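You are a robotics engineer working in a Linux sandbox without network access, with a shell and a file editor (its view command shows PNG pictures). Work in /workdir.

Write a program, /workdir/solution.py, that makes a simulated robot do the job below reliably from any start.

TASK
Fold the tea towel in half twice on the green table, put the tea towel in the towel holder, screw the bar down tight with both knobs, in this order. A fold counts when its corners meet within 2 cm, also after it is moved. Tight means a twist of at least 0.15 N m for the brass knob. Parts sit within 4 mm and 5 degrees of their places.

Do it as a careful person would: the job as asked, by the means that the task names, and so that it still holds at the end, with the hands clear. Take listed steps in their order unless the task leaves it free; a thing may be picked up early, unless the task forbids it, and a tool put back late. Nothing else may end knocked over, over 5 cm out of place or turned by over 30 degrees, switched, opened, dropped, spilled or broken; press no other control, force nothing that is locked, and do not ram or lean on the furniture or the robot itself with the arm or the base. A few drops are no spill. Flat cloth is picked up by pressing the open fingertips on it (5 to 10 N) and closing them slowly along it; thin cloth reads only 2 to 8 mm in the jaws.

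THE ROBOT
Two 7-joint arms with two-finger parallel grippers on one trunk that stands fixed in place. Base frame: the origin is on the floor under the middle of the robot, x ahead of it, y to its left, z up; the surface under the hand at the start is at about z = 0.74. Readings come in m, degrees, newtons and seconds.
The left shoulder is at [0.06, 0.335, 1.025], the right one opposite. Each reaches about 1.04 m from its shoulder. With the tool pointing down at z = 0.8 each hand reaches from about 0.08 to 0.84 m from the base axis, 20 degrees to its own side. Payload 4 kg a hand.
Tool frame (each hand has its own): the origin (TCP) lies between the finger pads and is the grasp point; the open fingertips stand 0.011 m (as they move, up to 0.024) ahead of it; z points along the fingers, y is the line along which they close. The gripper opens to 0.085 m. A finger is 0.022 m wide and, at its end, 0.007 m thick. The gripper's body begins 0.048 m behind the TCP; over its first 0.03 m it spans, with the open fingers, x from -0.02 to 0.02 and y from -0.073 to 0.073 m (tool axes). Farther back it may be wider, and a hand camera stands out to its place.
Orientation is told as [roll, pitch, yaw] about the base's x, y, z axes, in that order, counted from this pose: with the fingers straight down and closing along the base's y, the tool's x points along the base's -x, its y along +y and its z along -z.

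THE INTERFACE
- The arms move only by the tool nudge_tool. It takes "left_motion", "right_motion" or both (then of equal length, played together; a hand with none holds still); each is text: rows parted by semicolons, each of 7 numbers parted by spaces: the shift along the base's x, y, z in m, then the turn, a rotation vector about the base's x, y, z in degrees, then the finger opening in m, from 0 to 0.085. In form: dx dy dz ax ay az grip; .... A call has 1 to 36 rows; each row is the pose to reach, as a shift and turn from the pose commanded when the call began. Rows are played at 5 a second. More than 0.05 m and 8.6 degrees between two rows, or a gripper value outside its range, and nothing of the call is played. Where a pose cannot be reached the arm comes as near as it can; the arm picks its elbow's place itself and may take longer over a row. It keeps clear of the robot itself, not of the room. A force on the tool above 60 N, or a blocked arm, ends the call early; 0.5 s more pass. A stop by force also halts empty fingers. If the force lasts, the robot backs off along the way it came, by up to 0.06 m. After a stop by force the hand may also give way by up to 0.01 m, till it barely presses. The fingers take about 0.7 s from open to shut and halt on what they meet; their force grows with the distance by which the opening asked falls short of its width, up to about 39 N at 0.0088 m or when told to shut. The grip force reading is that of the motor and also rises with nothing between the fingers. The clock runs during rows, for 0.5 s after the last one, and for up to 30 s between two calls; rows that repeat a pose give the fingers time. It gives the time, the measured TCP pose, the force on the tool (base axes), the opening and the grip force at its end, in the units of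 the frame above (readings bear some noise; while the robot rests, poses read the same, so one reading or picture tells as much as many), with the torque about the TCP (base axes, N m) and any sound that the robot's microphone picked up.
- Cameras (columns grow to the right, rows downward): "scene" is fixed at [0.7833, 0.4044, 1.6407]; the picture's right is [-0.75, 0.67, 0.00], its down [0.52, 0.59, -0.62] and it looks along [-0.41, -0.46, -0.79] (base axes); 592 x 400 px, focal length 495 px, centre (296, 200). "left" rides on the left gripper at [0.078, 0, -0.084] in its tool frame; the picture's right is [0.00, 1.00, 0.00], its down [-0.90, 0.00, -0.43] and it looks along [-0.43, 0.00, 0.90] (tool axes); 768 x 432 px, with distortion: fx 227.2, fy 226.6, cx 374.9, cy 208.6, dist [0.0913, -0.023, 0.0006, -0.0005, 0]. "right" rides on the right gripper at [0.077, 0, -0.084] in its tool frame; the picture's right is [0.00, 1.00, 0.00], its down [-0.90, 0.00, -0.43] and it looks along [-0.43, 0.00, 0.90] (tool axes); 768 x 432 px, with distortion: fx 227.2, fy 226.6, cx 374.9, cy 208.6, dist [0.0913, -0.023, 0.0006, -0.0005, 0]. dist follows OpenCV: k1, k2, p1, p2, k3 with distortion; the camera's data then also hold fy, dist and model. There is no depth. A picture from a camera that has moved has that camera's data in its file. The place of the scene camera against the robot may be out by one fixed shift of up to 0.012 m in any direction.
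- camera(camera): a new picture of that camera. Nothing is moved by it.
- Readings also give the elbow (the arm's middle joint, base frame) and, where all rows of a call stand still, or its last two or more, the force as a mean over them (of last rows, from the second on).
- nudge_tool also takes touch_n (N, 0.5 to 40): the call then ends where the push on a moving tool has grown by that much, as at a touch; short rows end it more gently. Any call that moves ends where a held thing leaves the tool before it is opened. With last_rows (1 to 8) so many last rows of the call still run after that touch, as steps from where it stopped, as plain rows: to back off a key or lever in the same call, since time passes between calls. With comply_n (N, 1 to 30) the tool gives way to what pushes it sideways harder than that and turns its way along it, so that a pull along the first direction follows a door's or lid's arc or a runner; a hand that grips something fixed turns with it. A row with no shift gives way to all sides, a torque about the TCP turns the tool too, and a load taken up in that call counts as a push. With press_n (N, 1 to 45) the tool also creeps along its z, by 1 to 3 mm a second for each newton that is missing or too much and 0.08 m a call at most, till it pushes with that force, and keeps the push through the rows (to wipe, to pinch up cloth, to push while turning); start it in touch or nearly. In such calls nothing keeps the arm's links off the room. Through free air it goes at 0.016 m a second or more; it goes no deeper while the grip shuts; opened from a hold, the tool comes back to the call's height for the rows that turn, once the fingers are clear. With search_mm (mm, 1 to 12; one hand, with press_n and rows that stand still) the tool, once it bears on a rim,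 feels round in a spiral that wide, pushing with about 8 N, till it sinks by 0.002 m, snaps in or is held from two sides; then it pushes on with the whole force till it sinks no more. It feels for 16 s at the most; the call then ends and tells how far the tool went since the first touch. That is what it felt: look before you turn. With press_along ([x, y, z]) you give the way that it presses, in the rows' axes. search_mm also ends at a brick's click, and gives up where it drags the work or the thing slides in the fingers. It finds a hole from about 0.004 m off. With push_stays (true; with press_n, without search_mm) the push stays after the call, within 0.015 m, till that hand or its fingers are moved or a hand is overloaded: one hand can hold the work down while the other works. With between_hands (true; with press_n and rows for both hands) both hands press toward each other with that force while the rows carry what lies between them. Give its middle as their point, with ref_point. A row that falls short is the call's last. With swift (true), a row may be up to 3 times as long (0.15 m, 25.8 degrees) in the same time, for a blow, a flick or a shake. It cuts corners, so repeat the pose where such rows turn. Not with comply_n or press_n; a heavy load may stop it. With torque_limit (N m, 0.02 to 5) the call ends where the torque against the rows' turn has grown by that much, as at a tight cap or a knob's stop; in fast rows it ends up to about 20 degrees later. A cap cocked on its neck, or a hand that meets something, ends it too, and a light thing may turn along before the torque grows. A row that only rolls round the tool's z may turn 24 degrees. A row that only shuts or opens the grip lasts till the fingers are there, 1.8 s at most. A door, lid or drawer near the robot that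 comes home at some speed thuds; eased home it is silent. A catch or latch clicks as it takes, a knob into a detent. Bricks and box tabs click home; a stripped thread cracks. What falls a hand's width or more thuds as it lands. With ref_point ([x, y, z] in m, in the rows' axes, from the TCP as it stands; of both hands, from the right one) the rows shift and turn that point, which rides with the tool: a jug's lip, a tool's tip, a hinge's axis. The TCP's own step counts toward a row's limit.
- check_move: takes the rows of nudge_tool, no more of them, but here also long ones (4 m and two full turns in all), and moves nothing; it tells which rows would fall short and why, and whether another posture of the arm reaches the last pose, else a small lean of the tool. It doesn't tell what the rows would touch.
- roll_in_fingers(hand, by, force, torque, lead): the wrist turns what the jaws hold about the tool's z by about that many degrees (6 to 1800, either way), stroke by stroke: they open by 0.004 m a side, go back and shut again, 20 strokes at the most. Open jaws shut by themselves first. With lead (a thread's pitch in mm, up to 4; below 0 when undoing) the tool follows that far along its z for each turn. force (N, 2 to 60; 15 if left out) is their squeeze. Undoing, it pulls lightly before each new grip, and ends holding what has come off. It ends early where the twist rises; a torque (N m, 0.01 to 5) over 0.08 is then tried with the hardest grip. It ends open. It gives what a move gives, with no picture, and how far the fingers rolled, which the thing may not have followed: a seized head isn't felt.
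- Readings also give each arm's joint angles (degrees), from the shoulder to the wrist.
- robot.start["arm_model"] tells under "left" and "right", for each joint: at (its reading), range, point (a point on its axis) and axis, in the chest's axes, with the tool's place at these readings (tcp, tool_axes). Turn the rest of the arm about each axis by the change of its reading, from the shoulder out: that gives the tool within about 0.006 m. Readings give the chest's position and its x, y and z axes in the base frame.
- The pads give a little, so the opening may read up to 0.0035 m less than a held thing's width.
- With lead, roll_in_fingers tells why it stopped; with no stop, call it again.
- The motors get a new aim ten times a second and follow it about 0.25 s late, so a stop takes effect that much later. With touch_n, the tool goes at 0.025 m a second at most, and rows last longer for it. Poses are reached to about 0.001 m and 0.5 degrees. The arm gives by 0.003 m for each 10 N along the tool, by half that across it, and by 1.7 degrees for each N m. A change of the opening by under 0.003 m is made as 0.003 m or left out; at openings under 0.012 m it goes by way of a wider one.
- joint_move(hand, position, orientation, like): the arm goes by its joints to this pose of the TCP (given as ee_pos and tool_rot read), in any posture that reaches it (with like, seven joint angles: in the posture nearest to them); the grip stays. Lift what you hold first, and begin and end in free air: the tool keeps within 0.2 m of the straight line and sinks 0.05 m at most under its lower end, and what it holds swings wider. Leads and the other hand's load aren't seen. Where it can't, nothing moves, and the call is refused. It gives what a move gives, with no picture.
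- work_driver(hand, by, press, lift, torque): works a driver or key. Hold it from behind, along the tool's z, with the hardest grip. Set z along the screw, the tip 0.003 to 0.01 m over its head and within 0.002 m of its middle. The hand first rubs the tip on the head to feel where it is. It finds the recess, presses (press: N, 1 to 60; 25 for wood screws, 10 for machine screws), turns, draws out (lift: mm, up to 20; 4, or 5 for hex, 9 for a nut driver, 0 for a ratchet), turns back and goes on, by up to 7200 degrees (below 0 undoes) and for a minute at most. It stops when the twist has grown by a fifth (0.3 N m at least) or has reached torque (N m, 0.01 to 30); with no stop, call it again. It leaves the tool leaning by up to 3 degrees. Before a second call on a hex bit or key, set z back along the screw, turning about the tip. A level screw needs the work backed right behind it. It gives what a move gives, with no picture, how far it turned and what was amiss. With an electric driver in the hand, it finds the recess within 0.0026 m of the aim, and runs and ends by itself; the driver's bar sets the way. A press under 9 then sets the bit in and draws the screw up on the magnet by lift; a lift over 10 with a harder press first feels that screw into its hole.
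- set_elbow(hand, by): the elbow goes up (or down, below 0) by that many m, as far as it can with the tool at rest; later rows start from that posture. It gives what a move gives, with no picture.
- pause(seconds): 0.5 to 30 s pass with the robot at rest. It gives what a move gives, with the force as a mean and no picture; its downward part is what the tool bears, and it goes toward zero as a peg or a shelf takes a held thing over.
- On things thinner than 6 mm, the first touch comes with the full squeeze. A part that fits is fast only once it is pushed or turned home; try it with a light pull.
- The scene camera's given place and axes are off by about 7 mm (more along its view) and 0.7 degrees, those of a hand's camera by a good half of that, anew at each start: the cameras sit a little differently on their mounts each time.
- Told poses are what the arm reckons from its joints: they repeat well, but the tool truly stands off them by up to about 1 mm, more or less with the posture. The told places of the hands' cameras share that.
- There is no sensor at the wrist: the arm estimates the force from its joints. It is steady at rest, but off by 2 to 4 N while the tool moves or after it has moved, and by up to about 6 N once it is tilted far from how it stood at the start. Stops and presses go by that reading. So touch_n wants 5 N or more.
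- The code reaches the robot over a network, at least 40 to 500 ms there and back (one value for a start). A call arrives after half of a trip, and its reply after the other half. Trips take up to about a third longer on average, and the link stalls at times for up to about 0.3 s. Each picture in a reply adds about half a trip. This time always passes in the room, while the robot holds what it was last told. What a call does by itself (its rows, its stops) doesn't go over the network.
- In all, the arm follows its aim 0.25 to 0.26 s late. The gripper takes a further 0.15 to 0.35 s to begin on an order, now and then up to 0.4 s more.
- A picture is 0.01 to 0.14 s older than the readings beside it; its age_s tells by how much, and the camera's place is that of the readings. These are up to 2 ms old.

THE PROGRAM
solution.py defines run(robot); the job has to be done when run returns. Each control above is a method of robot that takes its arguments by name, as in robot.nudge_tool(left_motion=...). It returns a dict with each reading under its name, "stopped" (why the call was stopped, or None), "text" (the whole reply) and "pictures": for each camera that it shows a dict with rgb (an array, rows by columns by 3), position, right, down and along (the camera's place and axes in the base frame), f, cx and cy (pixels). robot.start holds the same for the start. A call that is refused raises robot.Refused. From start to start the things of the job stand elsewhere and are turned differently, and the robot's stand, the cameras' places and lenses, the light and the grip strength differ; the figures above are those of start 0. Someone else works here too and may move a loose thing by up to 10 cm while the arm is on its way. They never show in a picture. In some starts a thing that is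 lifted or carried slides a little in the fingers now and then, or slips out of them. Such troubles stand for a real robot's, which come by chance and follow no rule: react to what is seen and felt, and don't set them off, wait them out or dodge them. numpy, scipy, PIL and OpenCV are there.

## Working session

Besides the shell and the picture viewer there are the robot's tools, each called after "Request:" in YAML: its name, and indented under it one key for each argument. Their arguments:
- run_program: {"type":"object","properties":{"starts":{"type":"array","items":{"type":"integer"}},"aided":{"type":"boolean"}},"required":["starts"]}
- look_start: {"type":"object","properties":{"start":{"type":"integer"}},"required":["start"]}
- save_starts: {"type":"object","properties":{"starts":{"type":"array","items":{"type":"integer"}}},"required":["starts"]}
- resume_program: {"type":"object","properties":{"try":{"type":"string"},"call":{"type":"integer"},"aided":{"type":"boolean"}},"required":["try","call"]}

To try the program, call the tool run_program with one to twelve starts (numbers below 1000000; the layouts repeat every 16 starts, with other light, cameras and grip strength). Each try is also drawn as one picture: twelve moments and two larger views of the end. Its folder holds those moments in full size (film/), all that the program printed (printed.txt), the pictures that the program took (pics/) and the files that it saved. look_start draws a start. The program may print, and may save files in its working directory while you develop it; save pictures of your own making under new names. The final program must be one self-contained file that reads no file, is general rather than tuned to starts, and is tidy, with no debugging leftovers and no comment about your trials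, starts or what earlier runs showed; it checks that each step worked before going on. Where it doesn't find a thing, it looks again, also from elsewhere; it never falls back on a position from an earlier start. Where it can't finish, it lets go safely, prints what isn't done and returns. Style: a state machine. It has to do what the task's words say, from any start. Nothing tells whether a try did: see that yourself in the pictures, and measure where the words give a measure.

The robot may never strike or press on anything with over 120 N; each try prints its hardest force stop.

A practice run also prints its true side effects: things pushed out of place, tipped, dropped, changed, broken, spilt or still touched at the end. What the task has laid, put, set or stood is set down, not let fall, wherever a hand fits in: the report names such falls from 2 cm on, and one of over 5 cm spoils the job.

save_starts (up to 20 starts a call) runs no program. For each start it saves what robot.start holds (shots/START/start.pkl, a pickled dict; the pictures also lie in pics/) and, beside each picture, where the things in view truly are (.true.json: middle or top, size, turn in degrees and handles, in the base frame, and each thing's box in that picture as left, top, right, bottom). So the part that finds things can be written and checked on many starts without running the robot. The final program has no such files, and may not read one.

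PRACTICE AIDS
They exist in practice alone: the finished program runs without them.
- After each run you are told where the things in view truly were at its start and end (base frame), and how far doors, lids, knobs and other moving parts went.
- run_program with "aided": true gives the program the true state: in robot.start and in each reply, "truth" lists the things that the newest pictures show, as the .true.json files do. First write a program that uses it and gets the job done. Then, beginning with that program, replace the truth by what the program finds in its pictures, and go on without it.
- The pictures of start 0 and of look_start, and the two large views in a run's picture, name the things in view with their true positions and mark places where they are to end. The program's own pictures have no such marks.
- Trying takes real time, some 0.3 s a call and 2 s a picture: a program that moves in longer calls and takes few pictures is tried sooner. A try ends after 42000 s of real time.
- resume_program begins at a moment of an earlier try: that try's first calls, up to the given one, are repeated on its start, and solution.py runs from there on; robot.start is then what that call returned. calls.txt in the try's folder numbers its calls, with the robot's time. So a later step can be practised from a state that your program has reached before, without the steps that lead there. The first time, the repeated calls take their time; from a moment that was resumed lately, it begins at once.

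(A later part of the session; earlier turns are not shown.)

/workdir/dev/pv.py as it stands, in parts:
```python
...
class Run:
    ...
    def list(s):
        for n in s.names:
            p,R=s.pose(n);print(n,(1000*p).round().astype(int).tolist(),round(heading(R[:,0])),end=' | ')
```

Request:
run_program:
  starts: [212,213,214,215,216,217,218,219,220,221,222,223]

```text
start 212: the program ran to its end; ended at 879 s after 308 calls; force stops 0; side effects: none; picture: runs/054_start212/film.png
truly, at the start (base frame, m): tea towel middle [0.585, 0.08, 0.741], its own corners [[0.802, -0.075, 0.741], [0.804, 0.236, 0.741], [0.366, 0.237, 0.741], [0.367, -0.077, 0.742]], 99% lying open; green table top [0.675, 0.29, 0.74], turned 90.0 degrees; towel holder top [0.515, -0.265, 0.748], turned -180.0 degrees; holder bar middle [0.514, -0.119, 0.748], turned -178.0 degrees; brass knob middle [0.726, -0.111, 0.749], turned 80.0 degrees; brass knob middle [0.754, -0.249, 0.749], turned 66.0 degrees; towel holder middle [0.515, -0.265, 0.772], turned -180.0 degrees
truly, at the end (base frame, m): tea towel middle [0.514, -0.263, 0.752], its own corners [[0.61, -0.188, 0.756], [0.603, -0.18, 0.749], [0.605, -0.179, 0.751], [0.604, -0.177, 0.752]], 25% lying open; towel holder top [0.514, -0.265, 0.748], turned 180.0 degrees; holder bar middle [0.516, -0.265, 0.786], turned 180.0 degrees; brass knob middle [0.372, -0.264, 0.803], turned -20.0 degrees; brass knob middle [0.656, -0.266, 0.803], turned -24.0 degrees; towel holder middle [0.514, -0.265, 0.772], turned 180.0 degrees; yellow t-shirt middle [0.601, 0.53, 0.742], its own corners (two of the hem, then the upper outer ends) [[0.37, 0.363, 0.742], [0.37, 0.696, 0.742], [0.716, 0.782, 0.743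], [0.716, 0.278, 0.743]], the middle of its top edge [0.804, 0.53, 0.742], 100% lying open
After step 1 the left corners are 0 mm apart.
After step 1 the right corners are 9 mm apart.
After step 2 the left corners are 8 mm apart.
After step 3 the left corners are 9 mm apart.
The job is done.

start 213: the program ran to its end; ended at 963 s after 326 calls; force stops 0; side effects: none; picture: runs/054_start213/film.png
truly, at the start (base frame, m): tea towel middle [0.585, 0.08, 0.741], its own corners [[0.802, -0.075, 0.741], [0.804, 0.236, 0.741], [0.366, 0.237, 0.741], [0.367, -0.077, 0.742]], 99% lying open; green table top [0.675, 0.29, 0.74], turned 90.0 degrees; towel holder top [0.515, -0.265, 0.748], turned -180.0 degrees; holder bar middle [0.515, -0.109, 0.748], turned -176.0 degrees; brass knob middle [0.759, -0.148, 0.749], turned 118.0 degrees; brass knob middle [0.72, -0.228, 0.749], turned 94.0 degrees; towel holder middle [0.515, -0.265, 0.772], turned -180.0 degrees
truly, at the end (base frame, m): tea towel middle [0.512, -0.261, 0.754], its own corners [[0.593, -0.173, 0.755], [0.594, -0.176, 0.749], [0.595, -0.166, 0.75], [0.59, -0.163, 0.75]], 26% lying open; green table top [0.675, 0.29, 0.74], turned 90.0 degrees; towel holder top [0.515, -0.265, 0.748], turned 180.0 degrees; holder bar middle [0.515, -0.265, 0.786], turned 180.0 degrees; brass knob middle [0.373, -0.265, 0.803], turned 17.0 degrees; brass knob middle [0.657, -0.266, 0.803], turned 2.0 degrees; towel holder middle [0.515, -0.265, 0.772], turned 180.0 degrees; yellow t-shirt middle [0.601, 0.53, 0.742], its own corners (two of the hem, then the upper outer ends) [[0.37, 0.363, 0.742], [0.37, 0.696, 0.742], [0.716, 0.782, 0.743], [0.716, 0.278, 0.743]], the middle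 of its top edge [0.804, 0.53, 0.742], 100% lying open
After step 1 the left corners are 1 mm apart.
After step 1 the right corners are 5 mm apart.
After step 2 the left corners are 7 mm apart.
After step 3 the left corners are 9 mm apart.
The job is done.

start 214: the program ran to its end; ended at 989 s after 352 calls; force stops 0; side effects: none; picture: runs/054_start214/film.png
truly, at the start (base frame, m): tea towel middle [0.585, 0.08, 0.741], its own corners [[0.802, -0.074, 0.741], [0.804, 0.237, 0.741], [0.366, 0.238, 0.741], [0.367, -0.077, 0.742]], 99% lying open; green table top [0.675, 0.29, 0.74], turned 90.0 degrees; towel holder top [0.515, -0.265, 0.748], turned -180.0 degrees; holder bar middle [0.595, -0.1, 0.748], turned 180.0 degrees; brass knob middle [0.758, -0.15, 0.749], turned 64.0 degrees; brass knob middle [0.765, -0.226, 0.749], turned 62.0 degrees; towel holder middle [0.515, -0.265, 0.772], turned -180.0 degrees
truly, at the end (base frame, m): tea towel middle [0.516, -0.258, 0.752], its own corners [[0.616, -0.189, 0.755], [0.615, -0.181, 0.749], [0.618, -0.181, 0.751], [0.618, -0.179, 0.754]], 25% lying open; green table top [0.675, 0.29, 0.74], turned 90.0 degrees; towel holder top [0.515, -0.265, 0.748], turned 180.0 degrees; holder bar middle [0.515, -0.264, 0.786], turned 180.0 degrees; brass knob middle [0.373, -0.265, 0.803], turned -23.0 degrees; brass knob middle [0.657, -0.266, 0.803], turned -22.0 degrees; towel holder middle [0.515, -0.265, 0.772], turned 180.0 degrees; yellow t-shirt middle [0.601, 0.53, 0.742], its own corners (two of the hem, then the upper outer ends) [[0.369, 0.364, 0.742], [0.369, 0.697, 0.742], [0.716, 0.783, 0.743], [0.716, 0.278, 0.743]], the middle of its top edge [0.804, 0.53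, 0.742], 100% lying open
After step 1 the left corners are 2 mm apart.
After step 1 the right corners are 3 mm apart.
After step 2 the left corners are 9 mm apart.
After step 3 the left corners are 9 mm apart.
lay_bar: stopped in row 3 (right hand): the held thing left the tool; the commanded pose is now the measured one
The job is done.

start 215: the program ran to its end; ended at 875 s after 311 calls; force stops 0; side effects: none; picture: runs/054_start215/film.png
truly, at the start (base frame, m): tea towel middle [0.585, 0.08, 0.741], its own corners [[0.802, -0.074, 0.741], [0.804, 0.237, 0.741], [0.366, 0.238, 0.741], [0.367, -0.077, 0.742]], 99% lying open; green table top [0.675, 0.29, 0.74], turned 90.0 degrees; towel holder top [0.515, -0.265, 0.748], turned -180.0 degrees; holder bar middle [0.5, -0.105, 0.748], turned -176.0 degrees; brass knob middle [0.695, -0.098, 0.749], turned 69.0 degrees; brass knob middle [0.712, -0.163, 0.749], turned 119.0 degrees; towel holder middle [0.515, -0.265, 0.772], turned -180.0 degrees
truly, at the end (base frame, m): tea towel middle [0.514, -0.263, 0.753], its own corners [[0.61, -0.192, 0.755], [0.605, -0.182, 0.749], [0.608, -0.181, 0.751], [0.609, -0.18, 0.754]], 25% lying open; towel holder top [0.515, -0.265, 0.748], turned 180.0 degrees; holder bar middle [0.514, -0.265, 0.786], turned 179.0 degrees; brass knob middle [0.373, -0.264, 0.803], turned -23.0 degrees; brass knob middle [0.657, -0.266, 0.803], turned 16.0 degrees; towel holder middle [0.515, -0.265, 0.772], turned 180.0 degrees; yellow t-shirt middle [0.601, 0.53, 0.742], its own corners (two of the hem, then the upper outer ends) [[0.369, 0.364, 0.742], [0.369, 0.697, 0.742], [0.716, 0.783, 0.743], [0.716, 0.278, 0.743]], the middle of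 its top edge [0.804, 0.53, 0.742], 100% lying open
After step 1 the left corners are 1 mm apart.
After step 1 the right corners are 3 mm apart.
After step 2 the left corners are 11 mm apart.
After step 3 the left corners are 11 mm apart.
The job is done.

start 216: the program ran to its end; ended at 1127 s after 444 calls; force stops 0; side effects: none; picture: runs/054_start216/film.png
truly, at the start (base frame, m): tea towel middle [0.585, 0.08, 0.741], its own corners [[0.802, -0.074, 0.741], [0.804, 0.237, 0.741], [0.366, 0.238, 0.741], [0.367, -0.077, 0.742]], 99% lying open; green table top [0.675, 0.29, 0.74], turned 90.0 degrees; towel holder top [0.515, -0.265, 0.748], turned -180.0 degrees; holder bar middle [0.523, -0.123, 0.748], turned -177.0 degrees; brass knob middle [0.709, -0.113, 0.749], turned 72.0 degrees; brass knob middle [0.7, -0.247, 0.749], turned 90.0 degrees; towel holder middle [0.515, -0.265, 0.772], turned -180.0 degrees
truly, at the end (base frame, m): tea towel middle [0.509, -0.265, 0.753], its own corners [[0.603, -0.187, 0.755], [0.595, -0.179, 0.749], [0.597, -0.179, 0.751], [0.6, -0.177, 0.756]], 25% lying open; towel holder top [0.515, -0.265, 0.748], turned 180.0 degrees; holder bar middle [0.514, -0.266, 0.786], turned 180.0 degrees; brass knob middle [0.373, -0.265, 0.803], turned -139.0 degrees; brass knob middle [0.657, -0.266, 0.803], turned -2.0 degrees; towel holder middle [0.515, -0.265, 0.772], turned 180.0 degrees; yellow t-shirt middle [0.601, 0.53, 0.742], its own corners (two of the hem, then the upper outer ends) [[0.369, 0.364, 0.742], [0.369, 0.697, 0.742], [0.716, 0.783, 0.743], [0.716, 0.278, 0.743]], the middle of its top edge [0.804, 0.53, 0.742], 100% lying open
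After step 1 the left corners are 2 mm apart.
After step 1 the right corners are 3 mm apart.
After step 2 the left corners are 9 mm apart.
After step 3 the left corners are 10 mm apart.
lay_bar: stopped in row 4 (right hand): the held thing left the tool; the commanded pose is now the measured one
set_knob: stopped in row 3 (right hand): the held thing left the tool; the commanded pose is now the measured one
The job is done.

start 217: the program ran to its end; ended at 973 s after 347 calls; force stops 0; side effects: none; picture: runs/054_start217/film.png
truly, at the start (base frame, m): tea towel middle [0.585, 0.08, 0.741], its own corners [[0.802, -0.074, 0.741], [0.804, 0.237, 0.741], [0.366, 0.238, 0.741], [0.367, -0.077, 0.742]], 99% lying open; green table top [0.675, 0.29, 0.74], turned 90.0 degrees; towel holder top [0.515, -0.265, 0.748], turned -180.0 degrees; holder bar middle [0.51, -0.115, 0.748], turned 176.0 degrees; brass knob middle [0.697, -0.125, 0.749], turned 91.0 degrees; brass knob middle [0.704, -0.26, 0.749], turned 120.0 degrees; towel holder middle [0.515, -0.265, 0.772], turned -180.0 degrees
truly, at the end (base frame, m): tea towel middle [0.515, -0.266, 0.752], its own corners [[0.603, -0.182, 0.756], [0.599, -0.181, 0.749], [0.601, -0.17, 0.75], [0.598, -0.169, 0.751]], 26% lying open; green table top [0.675, 0.29, 0.74], turned 90.0 degrees; towel holder top [0.516, -0.265, 0.748], turned 180.0 degrees; holder bar middle [0.515, -0.265, 0.786], turned -180.0 degrees; brass knob middle [0.374, -0.265, 0.803], turned -5.0 degrees; brass knob middle [0.658, -0.265, 0.803], turned 17.0 degrees; towel holder middle [0.516, -0.265, 0.772], turned 180.0 degrees; yellow t-shirt middle [0.601, 0.53, 0.742], its own corners (two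 of the hem, then the upper outer ends) [[0.369, 0.364, 0.742], [0.369, 0.697, 0.742], [0.716, 0.783, 0.743], [0.716, 0.278, 0.743]], the middle of its top edge [0.804, 0.53, 0.742], 100% lying open
After step 1 the left corners are 0 mm apart.
After step 1 the right corners are 9 mm apart.
After step 2 the left corners are 11 mm apart.
After step 3 the left corners are 11 mm apart.
set_knob: the knob has moved
The job is done.

start 218: the program ran to its end; ended at 994 s after 328 calls; force stops 0; side effects: none; picture: runs/054_start218/film.png
truly, at the start (base frame, m): tea towel middle [0.585, 0.08, 0.741], its own corners [[0.802, -0.074, 0.741], [0.804, 0.237, 0.741], [0.366, 0.238, 0.741], [0.367, -0.077, 0.742]], 99% lying open; green table top [0.675, 0.29, 0.74], turned 90.0 degrees; towel holder top [0.515, -0.265, 0.748], turned -180.0 degrees; holder bar middle [0.52, -0.095, 0.748], turned 179.0 degrees; brass knob middle [0.736, -0.152, 0.749], turned 123.0 degrees; brass knob middle [0.731, -0.215, 0.749], turned 84.0 degrees; towel holder middle [0.515, -0.265, 0.772], turned -180.0 degrees
truly, at the end (base frame, m): tea towel middle [0.514, -0.268, 0.751], its own corners [[0.609, -0.187, 0.754], [0.605, -0.181, 0.749], [0.606, -0.179, 0.751], [0.608, -0.176, 0.753]], 27% lying open; green table top [0.675, 0.29, 0.74], turned 90.0 degrees; towel holder top [0.516, -0.265, 0.748], turned -180.0 degrees; holder bar middle [0.516, -0.264, 0.786], turned 180.0 degrees; brass knob middle [0.374, -0.265, 0.803], turned 15.0 degrees; brass knob middle [0.658, -0.265, 0.803], turned -22.0 degrees; towel holder middle [0.516, -0.265, 0.772], turned -180.0 degrees; yellow t-shirt middle [0.601, 0.53, 0.742], its own corners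 (two of the hem, then the upper outer ends) [[0.369, 0.364, 0.742], [0.369, 0.697, 0.742], [0.716, 0.783, 0.743], [0.716, 0.278, 0.743]], the middle of its top edge [0.804, 0.53, 0.742], 100% lying open
After step 1 the left corners are 2 mm apart.
After step 1 the right corners are 2 mm apart.
After step 2 the left corners are 10 mm apart.
After step 3 the left corners are 11 mm apart.
The job is done.

start 219: the program ran to its end; ended at 1942 s after 865 calls; force stops 0; side effects: none; picture: runs/054_start219/film.png
truly, at the start (base frame, m): tea towel middle [0.585, 0.08, 0.741], its own corners [[0.802, -0.074, 0.741], [0.804, 0.237, 0.741], [0.366, 0.238, 0.741], [0.367, -0.077, 0.742]], 99% lying open; green table top [0.675, 0.29, 0.74], turned 90.0 degrees; towel holder top [0.515, -0.265, 0.748], turned -180.0 degrees; holder bar middle [0.497, -0.119, 0.748], turned 176.0 degrees; brass knob middle [0.702, -0.129, 0.749], turned 77.0 degrees; brass knob middle [0.727, -0.228, 0.749], turned 67.0 degrees; towel holder middle [0.515, -0.265, 0.772], turned -180.0 degrees
truly, at the end (base frame, m): tea towel middle [0.513, -0.264, 0.752], its own corners [[0.61, -0.187, 0.755], [0.604, -0.181, 0.749], [0.606, -0.179, 0.751], [0.607, -0.177, 0.757]], 26% lying open; green table top [0.675, 0.29, 0.74], turned 90.0 degrees; towel holder top [0.515, -0.265, 0.748], turned 180.0 degrees; holder bar middle [0.515, -0.266, 0.786], turned -180.0 degrees; brass knob middle [0.373, -0.264, 0.803], turned -21.0 degrees; brass knob middle [0.704, -0.229, 0.751], turned -138.0 degrees; towel holder middle [0.515, -0.265, 0.772], turned 180.0 degrees; yellow t-shirt middle [0.601, 0.53, 0.742], its own corners (two of the hem, then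 the upper outer ends) [[0.369, 0.364, 0.742], [0.369, 0.697, 0.742], [0.716, 0.783, 0.743], [0.716, 0.278, 0.743]], the middle of its top edge [0.804, 0.53, 0.742], 100% lying open
After step 1 the left corners are 1 mm apart.
After step 1 the right corners are 2 mm apart.
After step 2 the left corners are 9 mm apart.
After step 3 the left corners are 9 mm apart.
lay_bar: stopped in row 3 (right hand): the held thing left the tool; the commanded pose is now the measured one
lay_bar: the bar has moved
set_knob: stopped (right hand): the held thing left the tool; the commanded pose is now the measured one
set_knob: the fingers met something on the way down
set_knob: the fingers met something on the way down
set_knob: the fingers met something on the way down
set_knob: the fingers met something on the way down
set_knob: the fingers met something on the way down
set_knob: the fingers met something on the way down
set_knob: the fingers met something on the way down
set_knob: the fingers met something on the way down
set_knob: the fingers met something on the way down
set_knob: the fingers met something on the way down
set_knob: the fingers met something on the way down
set_knob: the fingers met something on the way down
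set_knob: the fingers met something on the way down
set_knob: the fingers met something on the way down
set_knob: the fingers met something on the way down
set_knob: the fingers met something on the way down
set_knob: the fingers met something on the way down
Not done: tighten the second knob

start 220: the program ran to its end; ended at 923 s after 321 calls; force stops 0; side effects: none; picture: runs/054_start220/film.png
truly, at the start (base frame, m): tea towel middle [0.585, 0.08, 0.741], its own corners [[0.802, -0.074, 0.741], [0.804, 0.237, 0.741], [0.366, 0.238, 0.741], [0.367, -0.077, 0.742]], 99% lying open; green table top [0.675, 0.29, 0.74], turned 90.0 degrees; towel holder top [0.515, -0.265, 0.748], turned -180.0 degrees; holder bar middle [0.508, -0.101, 0.748], turned 177.0 degrees; brass knob middle [0.73, -0.153, 0.749], turned 124.0 degrees; brass knob middle [0.77, -0.226, 0.749], turned 124.0 degrees; towel holder middle [0.515, -0.265, 0.772], turned -180.0 degrees
truly, at the end (base frame, m): tea towel middle [0.512, -0.265, 0.751], its own corners [[0.613, -0.192, 0.754], [0.609, -0.184, 0.749], [0.611, -0.184, 0.751], [0.613, -0.182, 0.753]], 26% lying open; green table top [0.675, 0.29, 0.74], turned 90.0 degrees; towel holder top [0.515, -0.265, 0.748], turned 180.0 degrees; holder bar middle [0.516, -0.266, 0.786], turned -180.0 degrees; brass knob middle [0.373, -0.265, 0.803], turned 28.0 degrees; brass knob middle [0.657, -0.265, 0.803], turned 38.0 degrees; towel holder middle [0.515, -0.265, 0.772], turned 180.0 degrees; yellow t-shirt middle [0.601, 0.53, 0.742], its own corners (two of the hem, then the upper outer ends) [[0.369, 0.364, 0.742], [0.369, 0.697, 0.742], [0.716, 0.783, 0.743], [0.716, 0.278, 0.743]],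 the middle of its top edge [0.804, 0.53, 0.742], 100% lying open
After step 1 the left corners are 1 mm apart.
After step 1 the right corners are 3 mm apart.
After step 2 the left corners are 11 mm apart.
After step 3 the left corners are 11 mm apart.
The job is done.

start 221: the program ran to its end; ended at 1077 s after 366 calls; force stops 0; side effects: none; picture: runs/054_start221/film.png
truly, at the start (base frame, m): tea towel middle [0.585, 0.08, 0.741], its own corners [[0.802, -0.074, 0.741], [0.804, 0.237, 0.741], [0.366, 0.238, 0.741], [0.367, -0.077, 0.742]], 99% lying open; green table top [0.675, 0.29, 0.74], turned 90.0 degrees; towel holder top [0.515, -0.265, 0.748], turned -180.0 degrees; holder bar middle [0.52, -0.109, 0.748], turned 175.0 degrees; brass knob middle [0.758, -0.139, 0.749], turned 71.0 degrees; brass knob middle [0.704, -0.208, 0.749], turned 121.0 degrees; towel holder middle [0.515, -0.265, 0.772], turned -180.0 degrees
truly, at the end (base frame, m): tea towel middle [0.51, -0.269, 0.753], its own corners [[0.608, -0.195, 0.754], [0.6, -0.187, 0.749], [0.602, -0.186, 0.751], [0.605, -0.184, 0.754]], 26% lying open; green table top [0.675, 0.29, 0.74], turned 90.0 degrees; towel holder top [0.512, -0.271, 0.748], turned 178.0 degrees; holder bar middle [0.511, -0.271, 0.786], turned 178.0 degrees; brass knob middle [0.37, -0.266, 0.803], turned -24.0 degrees; brass knob middle [0.654, -0.276, 0.803], turned 14.0 degrees; towel holder middle [0.512, -0.271, 0.772], turned 178.0 degrees; yellow t-shirt middle [0.601, 0.53, 0.742], its own corners (two of the hem, then the upper outer ends) [[0.369, 0.364, 0.742], [0.369, 0.697, 0.742], [0.716, 0.783, 0.743], [0.716, 0.278, 0.743]], the middle of its top edge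 [0.804, 0.53, 0.742], 100% lying open
After step 1 the left corners are 1 mm apart.
After step 1 the right corners are 2 mm apart.
After step 2 the left corners are 10 mm apart.
After step 3 the left corners are 11 mm apart.
set_knob: the knob did not go onto the stud
The job is done.

start 222: the program ran to its end; ended at 920 s after 325 calls; force stops 0; side effects: none; picture: runs/054_start222/film.png
truly, at the start (base frame, m): tea towel middle [0.585, 0.08, 0.741], its own corners [[0.802, -0.074, 0.741], [0.804, 0.237, 0.741], [0.366, 0.238, 0.741], [0.367, -0.077, 0.742]], 99% lying open; green table top [0.675, 0.29, 0.74], turned 90.0 degrees; towel holder top [0.515, -0.265, 0.748], turned -180.0 degrees; holder bar middle [0.544, -0.099, 0.748], turned -178.0 degrees; brass knob middle [0.76, -0.169, 0.749], turned 74.0 degrees; brass knob middle [0.716, -0.17, 0.749], turned 83.0 degrees; towel holder middle [0.515, -0.265, 0.772], turned -180.0 degrees
truly, at the end (base frame, m): tea towel middle [0.513, -0.263, 0.752], its own corners [[0.609, -0.188, 0.756], [0.605, -0.181, 0.749], [0.607, -0.179, 0.751], [0.605, -0.178, 0.751]], 25% lying open; towel holder top [0.515, -0.266, 0.748], turned 180.0 degrees; holder bar middle [0.516, -0.266, 0.786], turned 180.0 degrees; brass knob middle [0.657, -0.267, 0.803], turned -25.0 degrees; brass knob middle [0.373, -0.265, 0.803], turned -14.0 degrees; towel holder middle [0.515, -0.266, 0.772], turned 180.0 degrees; yellow t-shirt middle [0.601, 0.53, 0.742], its own corners (two of the hem, then the upper outer ends) [[0.369, 0.364, 0.742], [0.369, 0.697, 0.742], [0.716, 0.783, 0.743], [0.716, 0.278, 0.743]], the middle of its top edge [0.804, 0.53, 0.742], 100% lying open
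After step 1 the left corners are 1 mm apart.
After step 1 the right corners are 9 mm apart.
After step 2 the left corners are 10 mm apart.
After step 3 the left corners are 6 mm apart.
The job is done.

start 223: the program ran to its end; ended at 1007 s after 358 calls; force stops 0; side effects: none; picture: runs/054_start223/film.png
truly, at the start (base frame, m): tea towel middle [0.585, 0.08, 0.741], its own corners [[0.802, -0.074, 0.741], [0.804, 0.237, 0.741], [0.366, 0.238, 0.741], [0.367, -0.077, 0.742]], 99% lying open; green table top [0.675, 0.29, 0.74], turned 90.0 degrees; towel holder top [0.515, -0.265, 0.748], turned -180.0 degrees; holder bar middle [0.524, -0.109, 0.748], turned 174.0 degrees; brass knob middle [0.712, -0.113, 0.749], turned 101.0 degrees; brass knob middle [0.736, -0.234, 0.749], turned 87.0 degrees; towel holder middle [0.515, -0.265, 0.772], turned -180.0 degrees
truly, at the end (base frame, m): tea towel middle [0.517, -0.267, 0.754], its own corners [[0.604, -0.183, 0.756], [0.604, -0.179, 0.749], [0.607, -0.179, 0.751], [0.6, -0.173, 0.756]], 26% lying open; towel holder top [0.516, -0.265, 0.748], turned -180.0 degrees; holder bar middle [0.516, -0.265, 0.786], turned 180.0 degrees; brass knob middle [0.374, -0.265, 0.803], turned 21.0 degrees; brass knob middle [0.658, -0.265, 0.803], turned -11.0 degrees; towel holder middle [0.516, -0.265, 0.772], turned -180.0 degrees; yellow t-shirt middle [0.601, 0.53, 0.742], its own corners (two of the hem, then the upper outer ends) [[0.369, 0.364, 0.742], [0.369, 0.697, 0.742], [0.716, 0.783, 0.743], [0.716, 0.278, 0.743]], the middle of its top edge [0.804, 0.53, 0.742], 100% lying open
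After step 1 the left corners are 1 mm apart.
After step 1 the right corners are 2 mm apart.
After step 2 the left corners are 10 mm apart.
After step 3 the left corners are 9 mm apart.
set_knob: the knob has moved
The job is done.
```

```bash
cd /workdir; python3 - <<'E'
exec(open('/workdir/dev/pv.py').read())
r=Run('/workdir/runs/054_start219');r.names=[n for n in r.names if 325<int(n[:3])<500];r.list();print('\n')
r=Run('/workdir/runs/054_start221');r.names=[n for n in r.names if 245<int(n[:3])<460];r.list()
E
```

```text
330_right [374, -188, 856] -90 | 351_right [530, -242, 961] -90 | 354_right [369, -188, 856] -90 | 357_right [652, -188, 856] -90 | 360_right [517, -187, 911] -90 | 364_right [697, -198, 961] -90 | 368_right [650, -229, 856] 0 | 371_right [650, -230, 842] 0 | 375_right [728, -230, 792] 0 | 385_right [530, -242, 961] -90 | 388_right [369, -189, 856] -90 | 392_right [652, -189, 857] -90 | 395_right [517, -187, 910] -90 | 398_right [697, -197, 962] -90 | 402_right [626, -230, 856] 0 | 405_right [627, -232, 841] 0 | 410_right [706, -231, 793] 130 | 418_right [531, -243, 961] -90 | 421_right [368, -188, 857] -90 | 424_right [652, -188, 856] -90 | 427_right [517, -188, 911] -90 | 430_right [698, -198, 961] -90 | 434_right [626, -230, 856] 0 | 437_right [626, -232, 841] 0 | 442_right [705, -232, 792] 130 | 450_right [531, -242, 961] -90 | 453_right [368, -188, 856] -90 | 456_right [652, -188, 856] -90 | 459_right [517, -188, 910] -90 | 462_right [697, -198, 962] -90 | 466_right [626, -230, 857] 0 | 469_right [627, -232, 841] 0 | 475_right [706, -232, 792] 130 | 482_right [531, -242, 961] -90 | 485_right [368, -189, 856] -90 | 488_right [653, -188, 856] -90 | 491_right [517, -188, 911] -90 | 494_right [697, -197, 961] -90 | 498_right [626, -230, 856] 0 | 

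247_right [530, -241, 961] -90 | 250_right [368, -185, 856] -90 | 253_right [652, -185, 856] -90 | 256_right [515, -184, 910] -90 | 259_right [695, -195, 962] -90 | 264_right [682, -135, 855] 0 | 267_right [680, -138, 841] 0 | 271_right [759, -137, 792] 0 | 283_right [373, -185, 856] -90 | 305_right [530, -241, 961] -90 | 308_right [369, -185, 856] -90 | 311_right [652, -184, 856] -90 | 314_right [517, -184, 910] -90 | 318_right [696, -194, 961] -90 | 322_right [626, -205, 856] 0 | 325_right [626, -207, 841] 0 | 329_right [705, -206, 793] 0 | 341_right [658, -184, 856] -90 | 352_right [647, -263, 911] 0 | 361_right [531, -242, 961] -90 | 364_right [367, -186, 856] -90 | 367_right [651, -194, 856] -90 | 370_right [514, -191, 911] -90 | 373_right [692, -207, 961] -90 | 377_right [650, -263, 855] 0 | 381_right [649, -264, 842] 0 | 385_right [727, -263, 792] 0 | 396_right [655, -196, 856] -90 | 
```

```bash
cd /workdir; cmp solution.py runs/054_start212/solution.py && echo same; ls runs | tail -15; wc -l src/*.py
```

```text
same
051_start211
052_start211
053_start211
054_start212
054_start213
054_start214
054_start215
054_start216
054_start217
054_start218
054_start219
054_start220
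054_start221
054_start222
054_start223
  100 src/a_head.py
  336 src/b_vis.py
  192 src/c_parts.py
  193 src/d_arms.py
   89 src/e_cloth.py
  731 src/f_job.py
 1641 total
```

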